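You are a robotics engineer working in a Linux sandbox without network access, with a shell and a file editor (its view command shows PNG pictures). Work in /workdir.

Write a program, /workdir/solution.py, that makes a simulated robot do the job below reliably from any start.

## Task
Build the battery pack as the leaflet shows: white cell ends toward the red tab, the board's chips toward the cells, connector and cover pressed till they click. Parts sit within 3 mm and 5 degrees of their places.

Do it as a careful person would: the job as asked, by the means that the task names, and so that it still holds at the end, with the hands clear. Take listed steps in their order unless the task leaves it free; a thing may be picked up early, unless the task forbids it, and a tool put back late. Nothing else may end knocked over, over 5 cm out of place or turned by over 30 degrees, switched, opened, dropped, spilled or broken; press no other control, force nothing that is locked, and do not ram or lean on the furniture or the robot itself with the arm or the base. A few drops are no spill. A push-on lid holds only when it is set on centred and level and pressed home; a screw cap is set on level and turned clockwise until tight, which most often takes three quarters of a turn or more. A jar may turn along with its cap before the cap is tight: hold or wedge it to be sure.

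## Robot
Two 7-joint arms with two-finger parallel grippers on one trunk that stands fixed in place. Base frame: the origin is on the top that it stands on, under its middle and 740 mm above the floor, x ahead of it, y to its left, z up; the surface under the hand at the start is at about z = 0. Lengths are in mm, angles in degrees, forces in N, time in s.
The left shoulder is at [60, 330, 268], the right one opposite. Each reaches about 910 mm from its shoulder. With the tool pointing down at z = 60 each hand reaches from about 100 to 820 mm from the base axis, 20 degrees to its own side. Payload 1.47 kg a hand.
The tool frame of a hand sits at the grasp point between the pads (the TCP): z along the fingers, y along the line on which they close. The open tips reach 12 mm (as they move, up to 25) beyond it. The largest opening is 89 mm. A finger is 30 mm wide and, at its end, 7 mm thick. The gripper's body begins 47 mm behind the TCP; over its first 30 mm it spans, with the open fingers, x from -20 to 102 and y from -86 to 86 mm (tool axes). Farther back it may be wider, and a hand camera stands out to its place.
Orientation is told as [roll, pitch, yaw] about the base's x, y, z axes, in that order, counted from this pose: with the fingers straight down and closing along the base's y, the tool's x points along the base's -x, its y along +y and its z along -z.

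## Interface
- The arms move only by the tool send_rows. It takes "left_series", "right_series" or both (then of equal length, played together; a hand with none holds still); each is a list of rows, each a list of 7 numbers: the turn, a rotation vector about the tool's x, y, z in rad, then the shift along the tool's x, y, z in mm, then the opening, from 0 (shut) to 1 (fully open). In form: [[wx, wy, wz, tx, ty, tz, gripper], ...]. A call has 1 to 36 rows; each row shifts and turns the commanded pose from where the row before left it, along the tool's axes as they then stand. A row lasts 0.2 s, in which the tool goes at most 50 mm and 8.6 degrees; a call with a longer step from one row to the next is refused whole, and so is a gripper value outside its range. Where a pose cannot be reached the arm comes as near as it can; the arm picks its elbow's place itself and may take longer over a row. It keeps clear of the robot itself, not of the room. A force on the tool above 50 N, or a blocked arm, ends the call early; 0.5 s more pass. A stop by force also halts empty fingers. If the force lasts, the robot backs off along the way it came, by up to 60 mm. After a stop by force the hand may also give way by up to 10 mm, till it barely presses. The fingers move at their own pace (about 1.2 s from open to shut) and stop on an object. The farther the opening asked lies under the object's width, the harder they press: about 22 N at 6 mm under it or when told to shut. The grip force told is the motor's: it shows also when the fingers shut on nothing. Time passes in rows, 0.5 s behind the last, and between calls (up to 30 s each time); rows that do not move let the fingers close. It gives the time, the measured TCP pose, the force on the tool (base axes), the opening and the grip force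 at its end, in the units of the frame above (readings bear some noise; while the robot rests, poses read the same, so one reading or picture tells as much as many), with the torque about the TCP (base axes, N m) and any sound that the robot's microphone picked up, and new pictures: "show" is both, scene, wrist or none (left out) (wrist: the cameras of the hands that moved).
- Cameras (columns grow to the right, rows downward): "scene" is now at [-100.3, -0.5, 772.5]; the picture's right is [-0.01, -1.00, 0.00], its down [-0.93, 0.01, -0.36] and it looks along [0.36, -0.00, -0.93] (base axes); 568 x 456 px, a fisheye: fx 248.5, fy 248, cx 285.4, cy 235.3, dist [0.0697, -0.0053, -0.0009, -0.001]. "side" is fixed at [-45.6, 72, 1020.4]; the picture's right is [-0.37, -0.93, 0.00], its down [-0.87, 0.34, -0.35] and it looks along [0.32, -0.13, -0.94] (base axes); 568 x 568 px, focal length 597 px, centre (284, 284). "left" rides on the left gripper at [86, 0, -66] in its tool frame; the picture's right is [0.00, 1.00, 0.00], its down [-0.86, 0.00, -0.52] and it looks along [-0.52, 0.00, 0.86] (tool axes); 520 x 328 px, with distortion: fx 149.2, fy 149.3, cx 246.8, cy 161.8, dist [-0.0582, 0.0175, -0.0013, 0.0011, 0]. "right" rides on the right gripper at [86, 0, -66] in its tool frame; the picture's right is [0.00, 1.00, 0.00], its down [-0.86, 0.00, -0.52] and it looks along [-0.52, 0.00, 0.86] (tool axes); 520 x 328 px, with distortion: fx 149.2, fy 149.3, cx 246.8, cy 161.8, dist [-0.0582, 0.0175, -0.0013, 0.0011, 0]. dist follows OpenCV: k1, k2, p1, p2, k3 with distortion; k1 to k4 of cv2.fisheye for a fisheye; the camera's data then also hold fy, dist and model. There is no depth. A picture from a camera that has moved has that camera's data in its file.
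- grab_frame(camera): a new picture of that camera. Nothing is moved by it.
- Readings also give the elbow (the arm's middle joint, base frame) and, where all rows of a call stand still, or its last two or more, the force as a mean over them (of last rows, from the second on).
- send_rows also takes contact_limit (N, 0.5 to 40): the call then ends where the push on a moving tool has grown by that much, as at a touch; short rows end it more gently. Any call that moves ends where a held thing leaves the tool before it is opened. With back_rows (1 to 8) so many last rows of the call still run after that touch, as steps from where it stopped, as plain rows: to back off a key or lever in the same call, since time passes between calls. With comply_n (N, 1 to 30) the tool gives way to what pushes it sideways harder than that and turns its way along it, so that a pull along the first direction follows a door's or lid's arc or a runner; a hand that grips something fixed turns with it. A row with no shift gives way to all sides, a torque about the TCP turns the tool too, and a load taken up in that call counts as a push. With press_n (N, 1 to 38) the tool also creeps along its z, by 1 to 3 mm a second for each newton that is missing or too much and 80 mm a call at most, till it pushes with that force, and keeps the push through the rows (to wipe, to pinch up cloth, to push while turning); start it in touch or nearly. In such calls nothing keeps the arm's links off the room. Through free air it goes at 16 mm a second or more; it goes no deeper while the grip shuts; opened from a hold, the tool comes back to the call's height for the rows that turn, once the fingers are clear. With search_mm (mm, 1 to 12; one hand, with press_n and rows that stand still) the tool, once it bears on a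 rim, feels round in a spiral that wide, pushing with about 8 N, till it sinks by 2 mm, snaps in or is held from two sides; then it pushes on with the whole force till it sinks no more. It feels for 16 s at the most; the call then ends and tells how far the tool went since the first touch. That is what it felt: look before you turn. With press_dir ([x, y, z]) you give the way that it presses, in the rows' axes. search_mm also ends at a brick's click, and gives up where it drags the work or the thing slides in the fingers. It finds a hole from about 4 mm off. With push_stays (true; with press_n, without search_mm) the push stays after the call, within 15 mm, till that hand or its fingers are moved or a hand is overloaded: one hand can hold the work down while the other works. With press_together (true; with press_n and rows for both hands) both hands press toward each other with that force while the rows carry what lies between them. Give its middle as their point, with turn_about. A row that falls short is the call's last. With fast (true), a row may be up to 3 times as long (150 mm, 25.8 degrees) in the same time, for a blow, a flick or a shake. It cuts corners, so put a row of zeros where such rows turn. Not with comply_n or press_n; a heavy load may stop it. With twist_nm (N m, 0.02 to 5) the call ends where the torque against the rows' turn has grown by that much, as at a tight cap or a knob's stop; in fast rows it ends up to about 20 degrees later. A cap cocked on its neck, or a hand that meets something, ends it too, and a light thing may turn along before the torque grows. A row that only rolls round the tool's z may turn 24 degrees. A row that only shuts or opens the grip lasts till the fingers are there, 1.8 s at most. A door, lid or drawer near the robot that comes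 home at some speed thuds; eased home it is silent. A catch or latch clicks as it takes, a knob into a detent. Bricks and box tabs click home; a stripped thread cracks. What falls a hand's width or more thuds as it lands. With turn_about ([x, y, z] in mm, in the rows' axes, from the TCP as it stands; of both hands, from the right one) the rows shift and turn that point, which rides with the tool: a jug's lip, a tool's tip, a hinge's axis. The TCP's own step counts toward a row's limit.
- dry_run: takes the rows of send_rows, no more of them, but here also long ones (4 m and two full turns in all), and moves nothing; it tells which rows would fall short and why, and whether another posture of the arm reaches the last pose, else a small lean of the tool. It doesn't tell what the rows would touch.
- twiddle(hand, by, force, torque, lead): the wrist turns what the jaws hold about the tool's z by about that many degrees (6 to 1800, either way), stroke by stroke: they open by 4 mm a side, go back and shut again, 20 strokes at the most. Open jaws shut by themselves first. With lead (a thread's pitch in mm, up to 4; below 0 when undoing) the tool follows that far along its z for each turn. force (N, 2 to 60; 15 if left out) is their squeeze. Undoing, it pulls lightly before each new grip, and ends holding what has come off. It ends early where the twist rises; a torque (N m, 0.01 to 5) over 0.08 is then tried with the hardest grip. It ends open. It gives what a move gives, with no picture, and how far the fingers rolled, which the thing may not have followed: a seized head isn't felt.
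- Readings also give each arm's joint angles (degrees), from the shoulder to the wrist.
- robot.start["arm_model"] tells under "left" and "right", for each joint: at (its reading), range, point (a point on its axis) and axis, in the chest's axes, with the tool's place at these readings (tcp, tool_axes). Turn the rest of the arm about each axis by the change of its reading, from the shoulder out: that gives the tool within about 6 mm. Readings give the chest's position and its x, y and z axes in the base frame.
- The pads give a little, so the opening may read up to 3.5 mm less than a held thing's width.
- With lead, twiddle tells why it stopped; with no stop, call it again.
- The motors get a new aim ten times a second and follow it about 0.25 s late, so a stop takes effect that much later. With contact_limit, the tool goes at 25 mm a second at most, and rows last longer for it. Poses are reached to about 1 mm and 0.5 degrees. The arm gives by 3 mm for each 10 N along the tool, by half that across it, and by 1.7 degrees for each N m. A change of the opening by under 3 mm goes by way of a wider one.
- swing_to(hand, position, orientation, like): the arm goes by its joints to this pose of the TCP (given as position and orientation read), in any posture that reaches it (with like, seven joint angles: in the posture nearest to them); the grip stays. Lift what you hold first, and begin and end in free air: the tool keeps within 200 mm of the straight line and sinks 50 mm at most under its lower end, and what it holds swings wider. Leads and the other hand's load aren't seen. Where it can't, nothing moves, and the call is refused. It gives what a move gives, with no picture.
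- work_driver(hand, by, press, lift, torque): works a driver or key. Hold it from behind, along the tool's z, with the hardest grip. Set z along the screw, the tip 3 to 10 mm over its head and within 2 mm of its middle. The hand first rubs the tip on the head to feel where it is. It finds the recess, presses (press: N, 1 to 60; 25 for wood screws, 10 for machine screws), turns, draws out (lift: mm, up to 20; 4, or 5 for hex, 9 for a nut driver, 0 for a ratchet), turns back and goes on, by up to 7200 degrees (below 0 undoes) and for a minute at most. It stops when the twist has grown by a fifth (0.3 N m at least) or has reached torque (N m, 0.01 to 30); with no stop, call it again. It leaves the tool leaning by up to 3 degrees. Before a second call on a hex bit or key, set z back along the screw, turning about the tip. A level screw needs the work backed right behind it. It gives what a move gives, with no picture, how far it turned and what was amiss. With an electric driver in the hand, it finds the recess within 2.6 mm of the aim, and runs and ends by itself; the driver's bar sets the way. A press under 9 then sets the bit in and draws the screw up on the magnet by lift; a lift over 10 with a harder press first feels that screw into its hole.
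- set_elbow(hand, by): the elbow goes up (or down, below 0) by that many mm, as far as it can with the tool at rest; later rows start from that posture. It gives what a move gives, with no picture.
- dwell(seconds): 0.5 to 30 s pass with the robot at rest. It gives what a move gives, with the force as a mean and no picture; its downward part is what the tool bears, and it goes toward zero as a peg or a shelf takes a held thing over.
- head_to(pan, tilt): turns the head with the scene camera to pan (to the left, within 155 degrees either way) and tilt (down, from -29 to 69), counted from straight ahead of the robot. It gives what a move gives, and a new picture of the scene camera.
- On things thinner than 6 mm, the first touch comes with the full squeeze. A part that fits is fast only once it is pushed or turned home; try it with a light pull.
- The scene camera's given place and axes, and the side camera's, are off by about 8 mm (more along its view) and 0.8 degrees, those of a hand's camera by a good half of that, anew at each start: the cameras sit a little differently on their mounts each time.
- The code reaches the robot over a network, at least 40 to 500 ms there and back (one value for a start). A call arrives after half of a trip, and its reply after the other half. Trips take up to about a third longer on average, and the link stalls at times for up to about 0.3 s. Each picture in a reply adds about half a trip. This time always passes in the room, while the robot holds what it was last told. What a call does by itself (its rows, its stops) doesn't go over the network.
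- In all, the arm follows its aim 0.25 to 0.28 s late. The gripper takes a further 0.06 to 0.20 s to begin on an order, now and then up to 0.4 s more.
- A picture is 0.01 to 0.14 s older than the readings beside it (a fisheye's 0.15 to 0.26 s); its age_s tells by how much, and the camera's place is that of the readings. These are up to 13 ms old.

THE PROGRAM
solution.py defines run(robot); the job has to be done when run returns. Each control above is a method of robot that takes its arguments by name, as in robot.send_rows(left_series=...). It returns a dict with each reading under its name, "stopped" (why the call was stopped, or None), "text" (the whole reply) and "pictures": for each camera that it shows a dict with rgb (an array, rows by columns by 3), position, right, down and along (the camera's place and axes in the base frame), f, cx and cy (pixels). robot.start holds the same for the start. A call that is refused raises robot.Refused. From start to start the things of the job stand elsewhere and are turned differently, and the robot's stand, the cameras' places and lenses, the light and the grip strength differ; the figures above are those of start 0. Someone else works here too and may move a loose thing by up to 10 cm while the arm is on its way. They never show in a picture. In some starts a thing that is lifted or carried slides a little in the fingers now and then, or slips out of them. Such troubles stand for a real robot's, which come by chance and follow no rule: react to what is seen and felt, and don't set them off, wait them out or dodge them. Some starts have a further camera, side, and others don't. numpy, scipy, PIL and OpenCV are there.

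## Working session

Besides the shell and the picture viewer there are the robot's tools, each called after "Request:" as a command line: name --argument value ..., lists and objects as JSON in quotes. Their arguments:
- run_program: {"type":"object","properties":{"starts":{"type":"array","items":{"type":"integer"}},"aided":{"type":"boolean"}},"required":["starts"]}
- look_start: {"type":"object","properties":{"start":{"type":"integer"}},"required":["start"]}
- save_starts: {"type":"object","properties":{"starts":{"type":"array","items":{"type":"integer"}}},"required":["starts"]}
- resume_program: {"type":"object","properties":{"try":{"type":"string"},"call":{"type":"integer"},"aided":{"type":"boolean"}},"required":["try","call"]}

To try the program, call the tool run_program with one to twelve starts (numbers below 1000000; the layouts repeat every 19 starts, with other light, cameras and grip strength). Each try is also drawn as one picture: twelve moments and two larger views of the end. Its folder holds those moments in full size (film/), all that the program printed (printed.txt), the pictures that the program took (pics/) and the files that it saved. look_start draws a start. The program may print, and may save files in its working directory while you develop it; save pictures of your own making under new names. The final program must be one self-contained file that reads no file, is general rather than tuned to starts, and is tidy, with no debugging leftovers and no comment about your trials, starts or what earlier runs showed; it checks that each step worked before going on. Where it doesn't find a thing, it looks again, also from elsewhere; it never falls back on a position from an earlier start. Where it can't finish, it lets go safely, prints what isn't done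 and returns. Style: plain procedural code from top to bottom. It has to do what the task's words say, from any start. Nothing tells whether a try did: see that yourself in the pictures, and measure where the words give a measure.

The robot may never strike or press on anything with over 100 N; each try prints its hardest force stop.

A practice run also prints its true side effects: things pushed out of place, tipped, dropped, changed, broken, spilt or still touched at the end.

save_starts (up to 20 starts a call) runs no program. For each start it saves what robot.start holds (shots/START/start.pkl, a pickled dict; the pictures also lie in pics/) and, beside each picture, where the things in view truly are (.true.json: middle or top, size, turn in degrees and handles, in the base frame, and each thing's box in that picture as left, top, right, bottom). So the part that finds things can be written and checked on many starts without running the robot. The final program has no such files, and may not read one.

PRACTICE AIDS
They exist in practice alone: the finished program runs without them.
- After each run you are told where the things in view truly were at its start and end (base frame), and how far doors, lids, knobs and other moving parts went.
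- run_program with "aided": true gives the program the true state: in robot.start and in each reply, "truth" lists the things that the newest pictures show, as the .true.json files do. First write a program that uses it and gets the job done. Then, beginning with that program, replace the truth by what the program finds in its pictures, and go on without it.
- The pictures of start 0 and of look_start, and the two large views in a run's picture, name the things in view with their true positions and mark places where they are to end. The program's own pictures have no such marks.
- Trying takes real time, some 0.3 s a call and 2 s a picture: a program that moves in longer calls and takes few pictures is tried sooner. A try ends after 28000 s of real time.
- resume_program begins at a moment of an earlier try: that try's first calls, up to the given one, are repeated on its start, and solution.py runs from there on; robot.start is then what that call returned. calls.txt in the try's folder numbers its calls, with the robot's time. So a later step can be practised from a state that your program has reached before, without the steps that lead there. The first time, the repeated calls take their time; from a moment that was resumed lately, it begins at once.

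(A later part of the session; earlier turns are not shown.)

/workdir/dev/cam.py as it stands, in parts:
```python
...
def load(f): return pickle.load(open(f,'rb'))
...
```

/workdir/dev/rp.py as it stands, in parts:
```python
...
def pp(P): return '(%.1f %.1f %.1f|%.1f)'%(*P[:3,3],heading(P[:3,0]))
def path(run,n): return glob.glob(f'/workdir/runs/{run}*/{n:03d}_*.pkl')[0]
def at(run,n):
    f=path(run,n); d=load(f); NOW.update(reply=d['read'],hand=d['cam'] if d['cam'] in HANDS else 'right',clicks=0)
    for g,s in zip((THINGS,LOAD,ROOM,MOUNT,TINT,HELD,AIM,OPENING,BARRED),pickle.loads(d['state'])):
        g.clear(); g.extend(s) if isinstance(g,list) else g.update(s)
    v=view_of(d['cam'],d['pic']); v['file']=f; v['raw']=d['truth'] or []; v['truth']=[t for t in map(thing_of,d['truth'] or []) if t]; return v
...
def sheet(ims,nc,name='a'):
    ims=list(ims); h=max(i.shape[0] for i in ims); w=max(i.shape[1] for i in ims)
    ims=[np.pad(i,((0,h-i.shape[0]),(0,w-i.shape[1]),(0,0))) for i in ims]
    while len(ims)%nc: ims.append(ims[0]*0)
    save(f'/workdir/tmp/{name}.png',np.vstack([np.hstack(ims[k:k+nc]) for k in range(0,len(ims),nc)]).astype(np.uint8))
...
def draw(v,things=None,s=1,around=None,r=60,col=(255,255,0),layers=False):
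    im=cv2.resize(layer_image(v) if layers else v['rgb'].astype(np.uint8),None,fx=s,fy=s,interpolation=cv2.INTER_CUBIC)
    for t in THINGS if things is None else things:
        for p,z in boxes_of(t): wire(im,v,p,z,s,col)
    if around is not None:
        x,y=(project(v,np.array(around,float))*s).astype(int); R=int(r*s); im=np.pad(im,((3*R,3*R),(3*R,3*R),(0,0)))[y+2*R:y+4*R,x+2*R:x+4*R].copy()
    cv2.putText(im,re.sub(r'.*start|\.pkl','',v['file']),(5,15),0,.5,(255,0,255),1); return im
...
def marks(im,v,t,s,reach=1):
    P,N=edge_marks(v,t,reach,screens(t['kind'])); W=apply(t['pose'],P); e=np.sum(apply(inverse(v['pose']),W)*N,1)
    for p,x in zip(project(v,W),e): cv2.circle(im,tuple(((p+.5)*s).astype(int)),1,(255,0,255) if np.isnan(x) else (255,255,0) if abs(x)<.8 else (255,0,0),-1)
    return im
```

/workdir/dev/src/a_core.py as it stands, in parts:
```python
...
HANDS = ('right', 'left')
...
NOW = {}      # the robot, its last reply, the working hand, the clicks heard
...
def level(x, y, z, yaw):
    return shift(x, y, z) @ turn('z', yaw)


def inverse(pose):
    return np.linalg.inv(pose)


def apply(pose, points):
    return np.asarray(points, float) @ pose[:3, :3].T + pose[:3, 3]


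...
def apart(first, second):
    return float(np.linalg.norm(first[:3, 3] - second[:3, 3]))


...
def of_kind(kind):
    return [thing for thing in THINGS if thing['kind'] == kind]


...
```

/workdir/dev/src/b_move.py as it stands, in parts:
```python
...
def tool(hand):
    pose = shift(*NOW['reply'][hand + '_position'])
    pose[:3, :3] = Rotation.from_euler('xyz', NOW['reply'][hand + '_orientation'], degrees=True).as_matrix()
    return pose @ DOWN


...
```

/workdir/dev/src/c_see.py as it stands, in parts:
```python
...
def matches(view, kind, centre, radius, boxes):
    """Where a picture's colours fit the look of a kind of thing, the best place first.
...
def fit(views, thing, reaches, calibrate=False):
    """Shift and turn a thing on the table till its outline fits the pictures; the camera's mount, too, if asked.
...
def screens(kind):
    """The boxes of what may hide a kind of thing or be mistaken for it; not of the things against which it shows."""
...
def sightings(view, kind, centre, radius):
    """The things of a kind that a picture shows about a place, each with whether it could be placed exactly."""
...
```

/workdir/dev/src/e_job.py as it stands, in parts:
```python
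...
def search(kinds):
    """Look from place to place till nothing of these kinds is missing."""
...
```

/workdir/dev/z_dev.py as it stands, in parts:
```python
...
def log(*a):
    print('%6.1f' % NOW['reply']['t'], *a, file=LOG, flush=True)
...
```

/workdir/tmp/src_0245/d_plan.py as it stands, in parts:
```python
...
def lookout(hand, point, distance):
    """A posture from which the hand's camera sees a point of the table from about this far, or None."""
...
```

```bash
cd /workdir/dev; export OMP_NUM_THREADS=1; cat > ex25.py <<'E'
from rp import *
ims=[]
for n in (76,78,80,81,83,85):
    v=at('029_start111',n); P=level(145,-359,8,47)
    for st in('connector','flat connector'):
        print(n,st,'dist %.0f'%apart(v['pose'],P),[(pp(t['pose']),f,np.round(fit([v],t,(2,1))[0],2).tolist()) for t,f in sightings(v,st,P[:2,3],30)],[(round(float(m[0]),2)) for m in matches(v,st,P[:2,3],30,screens(st))])
    ims.append(draw(v,things=[],s=5,around=P[:3,3],r=40))
sheet(ims,3)
for d in (140,170,200,240):
    for h in HANDS: print(d,h,lookout(h,(145,-359),d))
E
python3 ex25.py
```

```text
76 connector dist 310 [('(143.3 -359.4 8.0|45.2)', True, [1.0])] [0.83, 0.34, 0.31]
76 flat connector dist 310 [('(140.5 -360.9 5.0|34.7)', True, [0.69])] [0.75]
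78 connector dist 273 [] [0.96, 0.3]
78 flat connector dist 273 [('(146.3 -361.7 5.0|48.4)', True, [0.54])] [0.82]
80 connector dist 272 [] [0.96]
80 flat connector dist 272 [('(147.2 -360.7 5.0|47.2)', True, [0.55])] [0.82]
81 connector dist 303 [('(143.9 -359.0 8.0|44.4)', True, [0.95])] [0.83, 0.36, 0.33]
81 flat connector dist 303 [('(139.1 -358.5 5.0|44.8)', True, [0.7])] [0.74, 0.31]
83 connector dist 304 [('(145.2 -358.3 8.0|47.4)', True, [1.0])] [0.85, 0.41, 0.31]
83 flat connector dist 304 [('(143.4 -356.8 5.0|42.6)', True, [0.8])] [0.81, 0.31]
85 connector dist 393 [('(144.9 -360.6 8.0|47.6)', True, [1.0])] [0.8, 0.37, 0.37]
85 flat connector dist 393 [('(145.9 -362.4 5.0|51.1)', True, [0.76])] [0.82, 0.33, 0.33]
140 right None
140 left None
170 right None
170 left None
200 right None
200 left None
240 right None
240 left None
```

View /workdir/tmp/a.png

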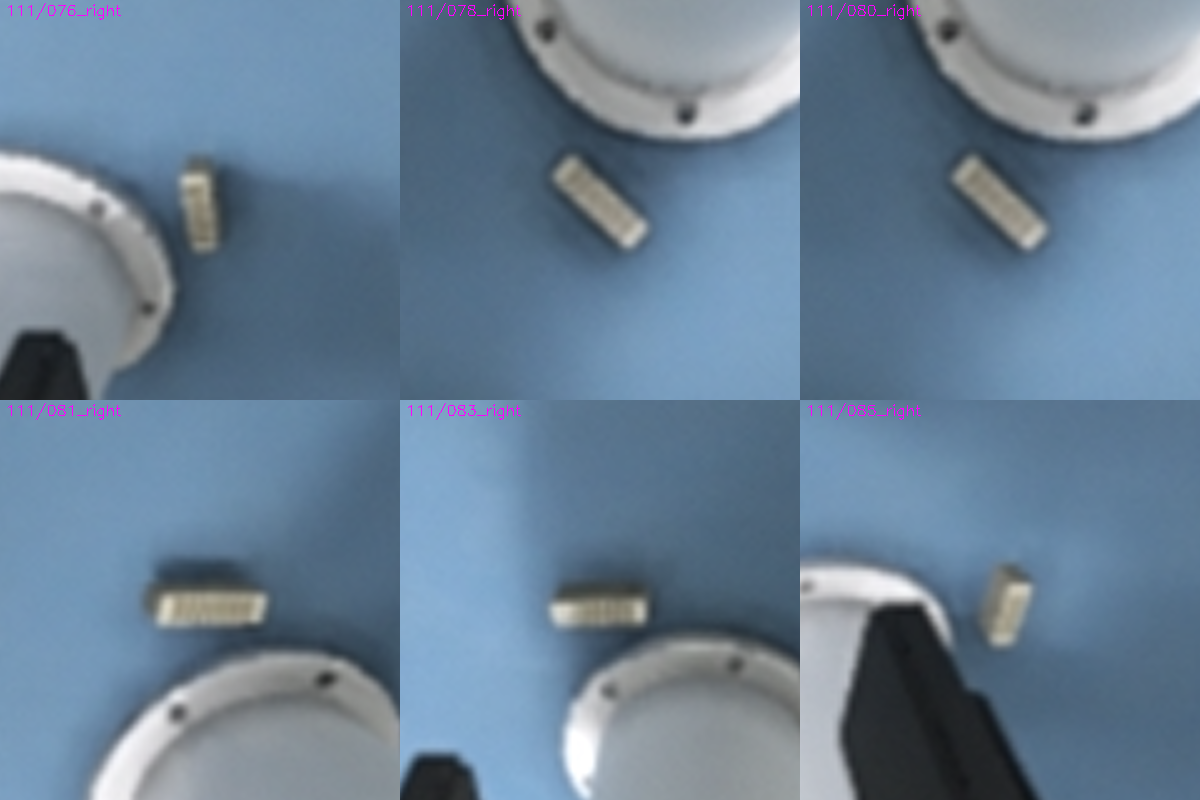

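```bash
cd /workdir/dev; export OMP_NUM_THREADS=1; cat > ex26.py <<'E'
from rp import *
ims=[]
for run,n in (('029_start127',78),('029_start180',77),('028_start109',78),('029_start114',77)):
    v=at(run,n); S=the_shell=of_kind('shell')[0]; T=[t for t in v['truth'] if t['kind']=='shell'][0]
    print(run,'before',pp(inverse(T['pose'])@S['pose']),end=' '); r=fit([v],S,(8,4,1)); print('after',pp(inverse(T['pose'])@S['pose']),r)
    im=cv2.resize(np.clip(v['rgb']*1.5,0,255).astype(np.uint8),None,fx=3,fy=3,interpolation=cv2.INTER_CUBIC); marks(im,v,S,3); ims.append(im[0:720,400:1100])
sheet(ims,2)
E
python3 ex26.py; grep -h "fit #7[78] shell" /workdir/runs/029_start127/log.txt
```

```text
029_start127 before (0.1 0.3 0.0|-0.3) after (0.2 1.7 0.0|-1.1) ([np.float64(0.9375)], np.float64(28.111215253881532))
029_start180 before (-0.4 0.3 0.0|0.0) after (-0.2 1.6 0.0|-1.0) ([np.float64(0.8888888888888888)], np.float64(21.91822565806785))
028_start109 before (-0.6 0.9 0.0|0.4) after (0.6 1.9 0.0|-0.3) ([np.float64(0.9382716049382716)], np.float64(26.722610399033666))
029_start114 before (0.7 -0.1 0.0|-0.1) after (1.1 0.2 0.0|-0.2) ([np.float64(0.7864077669902912)], np.float64(29.0998940953014))
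 778.7     fit #78 shell (207.2 110.6 6.0|-135.3) d (0.0 0.0 0.0|-0.1) [ 83 100] 74
 778.7     fit #78 shell (208.1 109.6 6.0|-136.1) d (0.1 1.4 0.0|-0.8) [93] 28
```

View /workdir/tmp/a.png

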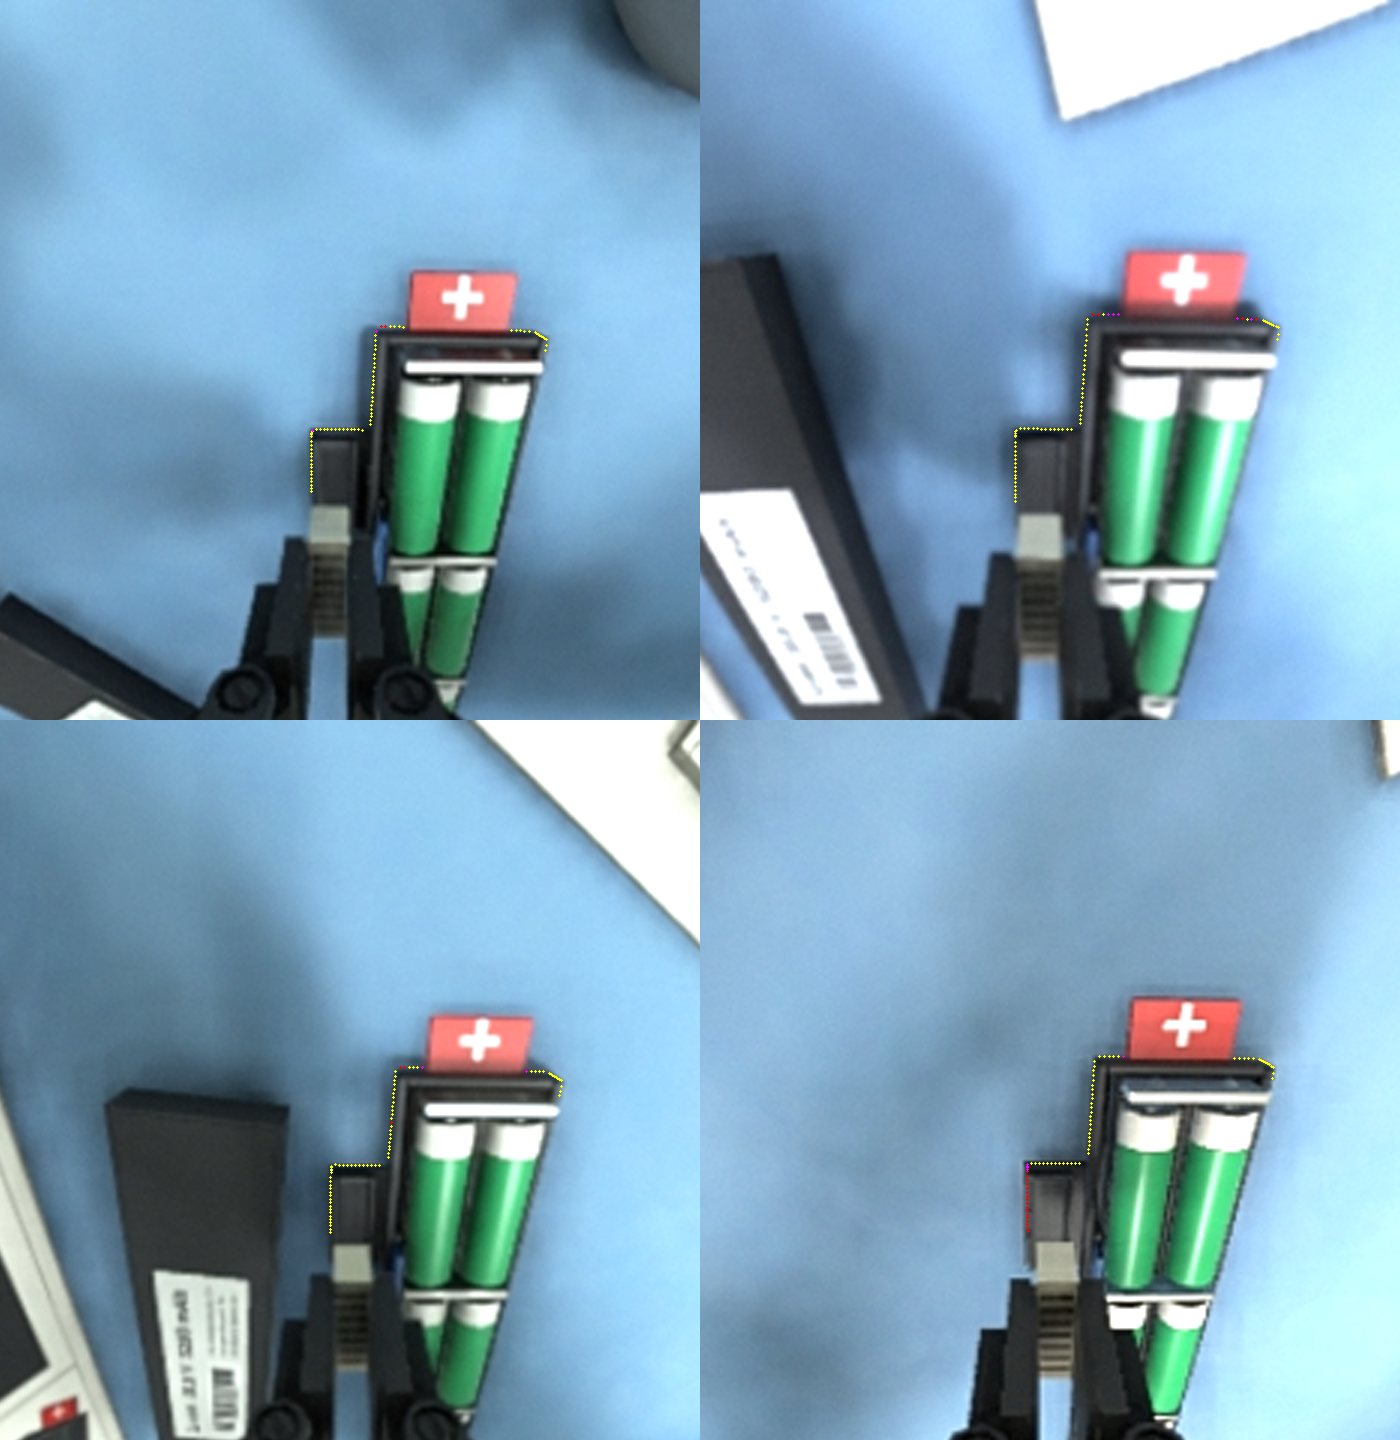

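```bash
cd /workdir/dev; export OMP_NUM_THREADS=1; cat > ex27.py <<'E'
from rp import *
R={}
for dd in sorted(glob.glob('/workdir/runs/02[89]_start*')):
  L=open(dd+'/log.txt').read().split('\n')
  for f in sorted(glob.glob(dd+'/[0-9]*_[lr]*.pkl')):
    d=load(f)
    if not d['truth'] or not d['held']: continue
    h,(k,P)=next(iter(d['held'].items()))
    n=int(os.path.basename(f)[:3]); NOW['reply']=d['read']; T=tool(h)
    ii=[i for i,l in enumerate(L) if 'fit #%d shell'%n in l]
    if len(ii)!=2 or 'lower' not in ''.join(L[ii[-1]+1:ii[-1]+3]): continue
    tr=[t for t in map(thing_of,d['truth']) if t]; S=[t for t in tr if t['kind']=='shell']
    if not S: continue
    S=S[0]['pose']; loc=apply(inverse(S),(T@P)[:3,3]); loc[2]=0; row=[]
    for i in ii:
        E=level(*map(float,re.search(r'shell \((\S+) (\S+) (\S+)\|(\S+)\)',L[i]).groups()))
        row+=list((T[:3,:3].T@(apply(E,loc)-apply(S,loc)))[:2])
    R.setdefault(k,[]).append(row)
for k in R: print(k,len(R[k]),'both xy, single xy: mean',np.round(np.mean(R[k],0),2).tolist(),'sd',np.round(np.std(R[k],0),2).tolist())
E
python3 ex27.py
```

```text
plate 36 both xy, single xy: mean [0.13, 0.04, 0.2, 0.07] sd [0.57, 0.39, 0.6, 0.44]
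board 9 both xy, single xy: mean [0.17, -0.21, 0.24, -0.26] sd [0.41, 0.41, 0.49, 0.42]
cell 47 both xy, single xy: mean [0.06, 0.05, 0.05, 0.07] sd [0.56, 0.46, 0.59, 0.51]
connector 6 both xy, single xy: mean [0.44, -0.26, 0.89, -0.34] sd [0.51, 0.54, 0.25, 0.68]
cover 6 both xy, single xy: mean [0.17, -0.02, 0.17, -0.02] sd [0.38, 0.46, 0.38, 0.46]
```

```bash
cd /workdir/runs; ls -d 0*_start* | wc -l; grep -il "slipped\|left the tool\|leaves the tool" 0*_start*/log.txt | tr '\n' ' '; for f in $(grep -il "slipped\|left the tool" 01[0-9]_start*/log.txt 02[89]_start*/log.txt); do echo == $f; grep -i -B2 "slipped\|left the tool" $f | cut -c1-170 | head -8; done; grep -h SETBACK 01[5-9]_start*/log.txt 02[89]_start*/log.txt | sed 's/.*SETBACK//; s/#.*//' | sort | uniq -c
```

```text
74
012_start30/log.txt 012_start31/log.txt 012_start32/log.txt 012_start34/log.txt 012_start36/log.txt 012_start37/log.txt 015_start22/log.txt 016_start70/log.txt 017_start103/log.txt 017_start90/log.txt 017_start91/log.txt 017_start94/log.txt 023_start106/log.txt 024_start106/log.txt 025_start106/log.txt 026_start106/log.txt 027_start106/log.txt == 012_start30/log.txt
 183.5    seated plate [-0.4 -0.3  0. ]
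 183.5 way plate right 0.0 [ -7.8 -14.5  -0.  160.3  -0.   34.2  -7.8] 0.0 [ 367. -372.   13.]
 194.8   STOP stopped in row 1 (right hand): the held thing left the tool; the commanded pose is now the measured one
 194.8 SETBACK a plate slipped out of the hand
== 012_start31/log.txt
 181.2 way plate left 1.0 [ 70.1  25.6  -0.  108.8   0.   45.6  63.1] 0.0 [ 247. -186.   13.]
 197.4   move err 2.6 d 30 [ 69.3  28.8   0.8 109.8  -0.4  41.1  63.2] [ 69.1  25.6   1.  109.2  -0.4  45.1  63.2]
 197.4 SETBACK a plate slipped out of the hand
--
 404.1    seated cell [-0.3 -1.4  0. ]
 404.1 way cell right 5.2 [ 51.4  58.6  44.6  66.4 -39.7  69.6 136.7] 0.0 [215. 324.   9.]
 427.1 SETBACK a cell slipped out of the hand
== 012_start32/log.txt
 285.9   swing off 5.0 [ 33.6  -0.8   0.9 103.7  -0.6  77.2 -64.3] [ 38.6  -0.9  -3.7 103.8  -0.8  77.  -64. ] None
 292.5   swing off 6.00788996983854 [  0.6  -2.    0.  147.3   0.   34.7 118.6] [ -5.4  -1.9   6.  147.3   0.4  34.7 118.5] None
 300.9   STOP stopped in row 2 (left hand): the held thing left the tool; the commanded pose is now the measured one
 300.9 SETBACK a cell slipped out of the hand
== 012_start34/log.txt
 289.5 way cell right 0.0 [  36.5   21.6    0.   115.1   -0.    43.3 -114.5] 0.0 [481. -18.   9.]
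 290.9   move err 2.0 d 0 [  61.9   16.1    0.5  123.5   -0.2   40.4 -122.4] [  61.9   16.1    0.5  123.5   -0.2   40.4 -122.4]
 301.3 SETBACK a cell slipped out of the hand
== 012_start36/log.txt
  99.6   swing off 6.199999999999901 [  46.5   -3.7   -0.   149.3   -0.    34.4 -134.5] [  52.6   -3.6   -6.2  149.1   -0.3   34.6 -134.5] None
 110.2 way plate left 0.0 [ 70.5  21.6  -0.  115.1   0.   43.3  41.5] 0.0 [ 235. -164.   13.]
 132.3 SETBACK a plate slipped out of the hand
--
 299.9 way cell left 0.0 [ -5.   14.5   0.  125.7  -0.   39.8  84. ] 0.0 [537. 372.   9.]
 312.1   move err 2.6 d 29 [ -3.9  14.6  -1.1 125.6   0.3  39.9  83.6] [ -3.9  18.3  -1.2 126.6   0.5  35.2  83.3]
 321.3   swing off 30.299999999999997 [ -5.  -15.    0.  125.    0.   70.   83.8] [ -3.4  14.2  -1.7 126.1   0.5  39.7  83.7] stopped (left hand): the held thing left the
 321.3   no travel left [ -3.4  14.2  -1.7 126.1   0.5  39.7  83.7] [ 41.4  -7.   -0.  152.9  -0.   34.1  40.4] [ 73.1 234.7  40.5 102.7 149.5  29.7]
== 012_start37/log.txt
 198.6    seated board [0.2 0.  0. ]
 198.6 way cell right 0.0 [ 73.   20.8  -0.  116.4   0.   42.9  91. ] 0.0 [212. 166.   9.]
 212.4 SETBACK a cell slipped out of the hand
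== 015_start22/log.txt
 353.0     fit #34 holder (292.0 -260.3 2.0|-107.5) d (0.6 0.1 0.0|0.3) [100] 141
 357.1 lower z 36.3 of 36.0 False
 361.4   STOP stopped in row 1 (left hand): the held thing left the tool; the commanded pose is now the measured one
== 016_start70/log.txt
 401.3   move err 6.4 d 0 [ 67.8  27.9   2.  112.9  -1.7  39.1 -64.3] [ 67.7  27.4   2.3 112.6  -1.5  39.9 -64.3]
 401.3 SETBACK the cell is not in the hand #53
 402.6   STOP stopped in row 3 (right hand): the held thing left the tool; the commanded pose is now the measured one
== 017_start103/log.txt
 462.2     fit #61 cell (398.2 391.8 9.0|-95.4) d (-0.7 0.5 0.0|0.6) [100] 23
 466.8 lower z 27.4 of 27.0 False
 474.3   swing off 9.443395434782971 [ 54.8   2.7  -0.  141.6   0.   35.6  60.3] [ 45.4   2.4   5.8 142.   -0.4  35.8  56.9] stopped (left hand): the held thing left the 
 474.3 SETBACK the left arm was stopped on its way: stopped (left hand): the held thing left the tool; the commanded pose is now the measured one #62
== 017_start90/log.txt
 444.3 lower z 39.4 of 39.0 False
 446.2 SETBACK the cell is not in the hand #56
 447.8   STOP stopped in row 3 (left hand): the held thing left the tool; the commanded pose is now the measured one
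--
 471.4 lower z 38.6 of 39.0 False
 473.8 SETBACK the cell is not in the hand #59
 475.4   STOP stopped in row 3 (left hand): the held thing left the tool; the commanded pose is now the measured one
--
== 017_start91/log.txt
 139.6     fit #30 holder (336.7 -306.5 2.0|-111.2) d (0.2 -0.3 0.0|-0.2) [100] 114
 143.3 lower z 35.6 of 36.0 False
 149.1   swing off 0.7999999999999906 [  49.6   -9.7    0.   155.8    0.    34.  -124. ] [  49.1   -9.2    0.8  155.     0.    34.  -124.1] stopped (left hand): the held 
 149.1 SETBACK the left arm was stopped on its way: stopped (left hand): the held thing left the tool; the commanded pose is now the measured one #30
--
 245.5     fit #39 holder (335.2 -306.6 2.0|-110.7) d (0.6 -0.3 0.0|0.3) [98] 136
 249.3 lower z 37.3 of 36.0 False
 252.7   STOP stopped in row 2 (right hand): the held thing left the tool; the commanded pose is now the measured one
== 017_start94/log.txt
 476.1     fit #56 cell (308.2 312.0 9.0|156.4) d (-1.2 -2.0 0.0|0.4) [95] 24
 481.8 lower z 27.0 of 27.0 False
 491.8   swing off 47.699013843263884 [  63.4   23.6    0.   112.1   -0.    44.4 -111.5] [ 47.9   9.7   0.3 127.7   1.   42.9 -63.8] stopped (left hand): the held thing l
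 491.8 SETBACK the left arm was stopped on its way: stopped (left hand): the held thing left the tool; the commanded pose is now the measured one #57
      7  something is in the way of the cell 
      1  the board is not where it was last seen 
      3  the cell did not drop into its bay 
     58  the cell is not in the hand 
     20  the cell is not where it was last seen 
     27  the cell lies otherwise than it seemed 
     32  the cell was not where it was last seen 
      1  the connector does not go into its seat 
      1  the connector is not in the hand 
      1  the connector is not where it was last seen 
      1  the connector lies otherwise than it seemed 
     22  the connector was not where it was last seen 
     10  the fingers did not get down to the cell 
      2  the fingers did not get down to the plate 
     20  the holder was not where it was last seen 
     32  the left arm finds no way 
      3  the left arm was stopped on its way: stopped (left hand): the held thing left the tool; the commanded pose is now the measured one 
      1  the plate did not go home 
      6  the plate does not go into its seat 
      7  the plate is not in the hand 
     70  the right arm finds no way 
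     40  the right camera got too few pictures of the shell 
      3  the shell is not where it was last seen 
     38  the shell was not where it was last seen 
      5  there is no room for the fingers at the cell 
```

```bash
cd /workdir/dev; cp -r src ../tmp/src_0520; cat ed.py; cat ex15.py z_slip.py z_truth.py z_res.py mkres.py | cut -c1-260
```

```text
def sub(f,a,b,n=1):
    p='/workdir/dev/'+(f if f.endswith('.py') else 'src/'+{'a':'a_core','b':'b_move','c':'c_see','d':'d_plan','e':'e_job'}[f]+'.py'); s=open(p).read()
    assert s.count(a)>=1,(f,a[:60]); assert n==0 or s.count(a)==n,(f,a[:60],s.count(a)); open(p,'w').write(s.replace(a,b))

SEED=2; JOLT=3; SPIN=7
PLAN={0:('r',25),1:('r',45),2:('s',.4),3:('r',35),4:('s',.3),5:('r',40),6:('s',.5),11:('r',45),12:('r',40)}
def run(robot):
    restore(robot)
    for seat in SEATS[len(LOAD['shell']):]:
        try: persist(fill,seat)
        except Failure as f: log('FAILURE',f); break
    for h in HANDS: rise(h,HOVER); park(h)

# ---- simulated slips (development only): PLAN maps the number of parts built in to a slip
SAID=[]; RNG=np.random.default_rng(SEED)
def truth_log(kind):
    T=[o for o in NOW['reply'].get('truth') or [] if o['name']==NAMES[kind]]
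    homes=[apply(t['pose'],p[1]) for f in('holder','shell') for t in of_kind(f) for p in LOAD[f]]
    for o in T:
        if min([math.dist(o['centre'],h) for h in homes],default=99)>4 and (kind!='cell' or min([math.dist(o['centre'],t['pose'][:3,3]) for t in of_kind('cell')],default=99)>8):
            m=(kind,o['centre'],'yaw',o['yaw'],'tilt',o.get('tilt'),o['foot_top_z'])
            if m not in SAID: log('    TRUE #%d'%COUNT[0],*m); SAID.append(m)
def slip(hand):
    w=width(hand); g=min(1,(w+RNG.uniform(5,9))/89); d=RNG.normal(0,JOLT,2); a=math.radians(RNG.choice((-1,1))*SPIN)
    call('send_rows',**{hand+'_series':[[a,0,0,0,0,0,0],[a,0,0,0,0,0,0],[0,0,0,*d,0,g],[0,0,0,*d,0,g],[0,0,0,*-d,0,g],[0,0,0,*-d,0,g],[-a,0,0,0,0,0,g],[-a,0,0,0,0,0,g]]}); call('send_rows',**{hand+'_series':[[0]*7]})
    log('SLIP',HELD[hand][0]['kind'],pp(tool(hand))); NOW['slipped']=part_of(HELD[hand][0])
def due(hand,how):
    n=len(LOAD['shell'])
    if hand in HELD and HELD[hand][0]['kind']==SEATS[n][0] and PLAN.get(n,'x')[0]==how: return PLAN.pop(n)
_rise=rise
def rise(hand,height):
    d=due(hand,'r')
    if d: _rise(hand,AIM[hand][2,3]+d[1]); slip(hand)
    _rise(hand,height)
_swing=swing
def swing(hand,start,goal):
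    d=due(hand,'s') if np.abs(goal-start).max()>20 else None
    if d:
        mid=start+(goal-start)*d[1]; _swing(hand,start,mid); slip(hand); return False
    return _swing(hand,start,goal)
_line_up=line_up
def line_up(hand,pose):
    if due(hand,'l'): slip(hand)
    _line_up(hand,pose)
_look=look
def look(hand):
    v=_look(hand)
    if NOW.get('slipped') and not HELD: truth_log(NOW['slipped'])
    return v
_fill=fill
def fill(seat):
    _fill(seat); NOW['slipped']=None

# ---- experiment helpers (aided)
NAMES={'plate':'contact plate','board':'protection board','connector':'connector block','cell':'battery cell','cover':'battery cover'}
def true_near(kind,point,reply=None):
    T=[o for o in (reply or NOW['reply']).get('truth') or [] if o['name']==NAMES[kind]]
    return sorted(T,key=lambda o:math.dist(o['centre'][:2],point[:2]))
def tshow(o): return str({k:v for k,v in o.items() if k not in('name','box','boxes','box_px')})[:230]
def let_drop(hand,velocity,spin=0):
    """open the fingers while the hand moves"""
    thing,pose=HELD.pop(hand); v=np.array(velocity)*.2@AIM[hand][:3,:3]; w=width(hand)
    rows=[[math.radians(spin)*.2,0,0,*v,g] for g in (0,(w+8)/89,(w+8)/89,(w+8)/89,(w+8)/89)]
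    call('send_rows',**{hand+'_series':rows}); AIM[hand]=tool(hand); OPENING[hand]=w+8
    return thing
def snaps(hand,point,distances=(280,170)):
    for d in distances:
        q=lookout(hand,point[:2],d)
        if q is not None:
            with contextlib.suppress(Setback): travel(hand,q); look(hand)

import base64
def restore(robot):
    NOW.update(robot=robot, reply=robot.start, hand='left', clicks=0)
    for g,s in zip((THINGS,LOAD,ROOM,MOUNT,TINT,HELD,AIM,OPENING,BARRED),pickle.loads(base64.b64decode(b'gASV0w0AAAAAAAAoXZQofZQojARraW5klIwHbGVhZmxldJSMBHBvc2WUjBZudW1weS5fY29yZS5tdWx0aWFycmF5lIwMX3JlY29uc3RydWN0lJOUjAVudW1weZSMB25kYXJyYXmUk5RLAIWUQwFilIeUUpQ
        g.clear(); g.extend(s) if isinstance(g,list) else g.update(s)
"""mkres.py run n -> z_res.py restoring the state at picture n; prints the call number"""
import sys,glob,base64,pickle; from cam import load
d=load(glob.glob(f'/workdir/runs/{sys.argv[1]}/{int(sys.argv[2]):03d}_*.pkl')[0]); t=d['read']['t']
open('z_res.py','w').write('''
import base64
def restore(robot):
    NOW.update(robot=robot, reply=robot.start, hand=%r, clicks=0)
    for g,s in zip((THINGS,LOAD,ROOM,MOUNT,TINT,HELD,AIM,OPENING,BARRED),pickle.loads(base64.b64decode(%r))):
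        g.clear(); g.extend(s) if isinstance(g,list) else g.update(s)
'''%(d['cam'],base64.b64encode(d['state'])))
print([l.split()[0] for l in open(f'/workdir/runs/{sys.argv[1]}/calls.txt') if abs(float(l.split()[1])-t)<.11],t)
```

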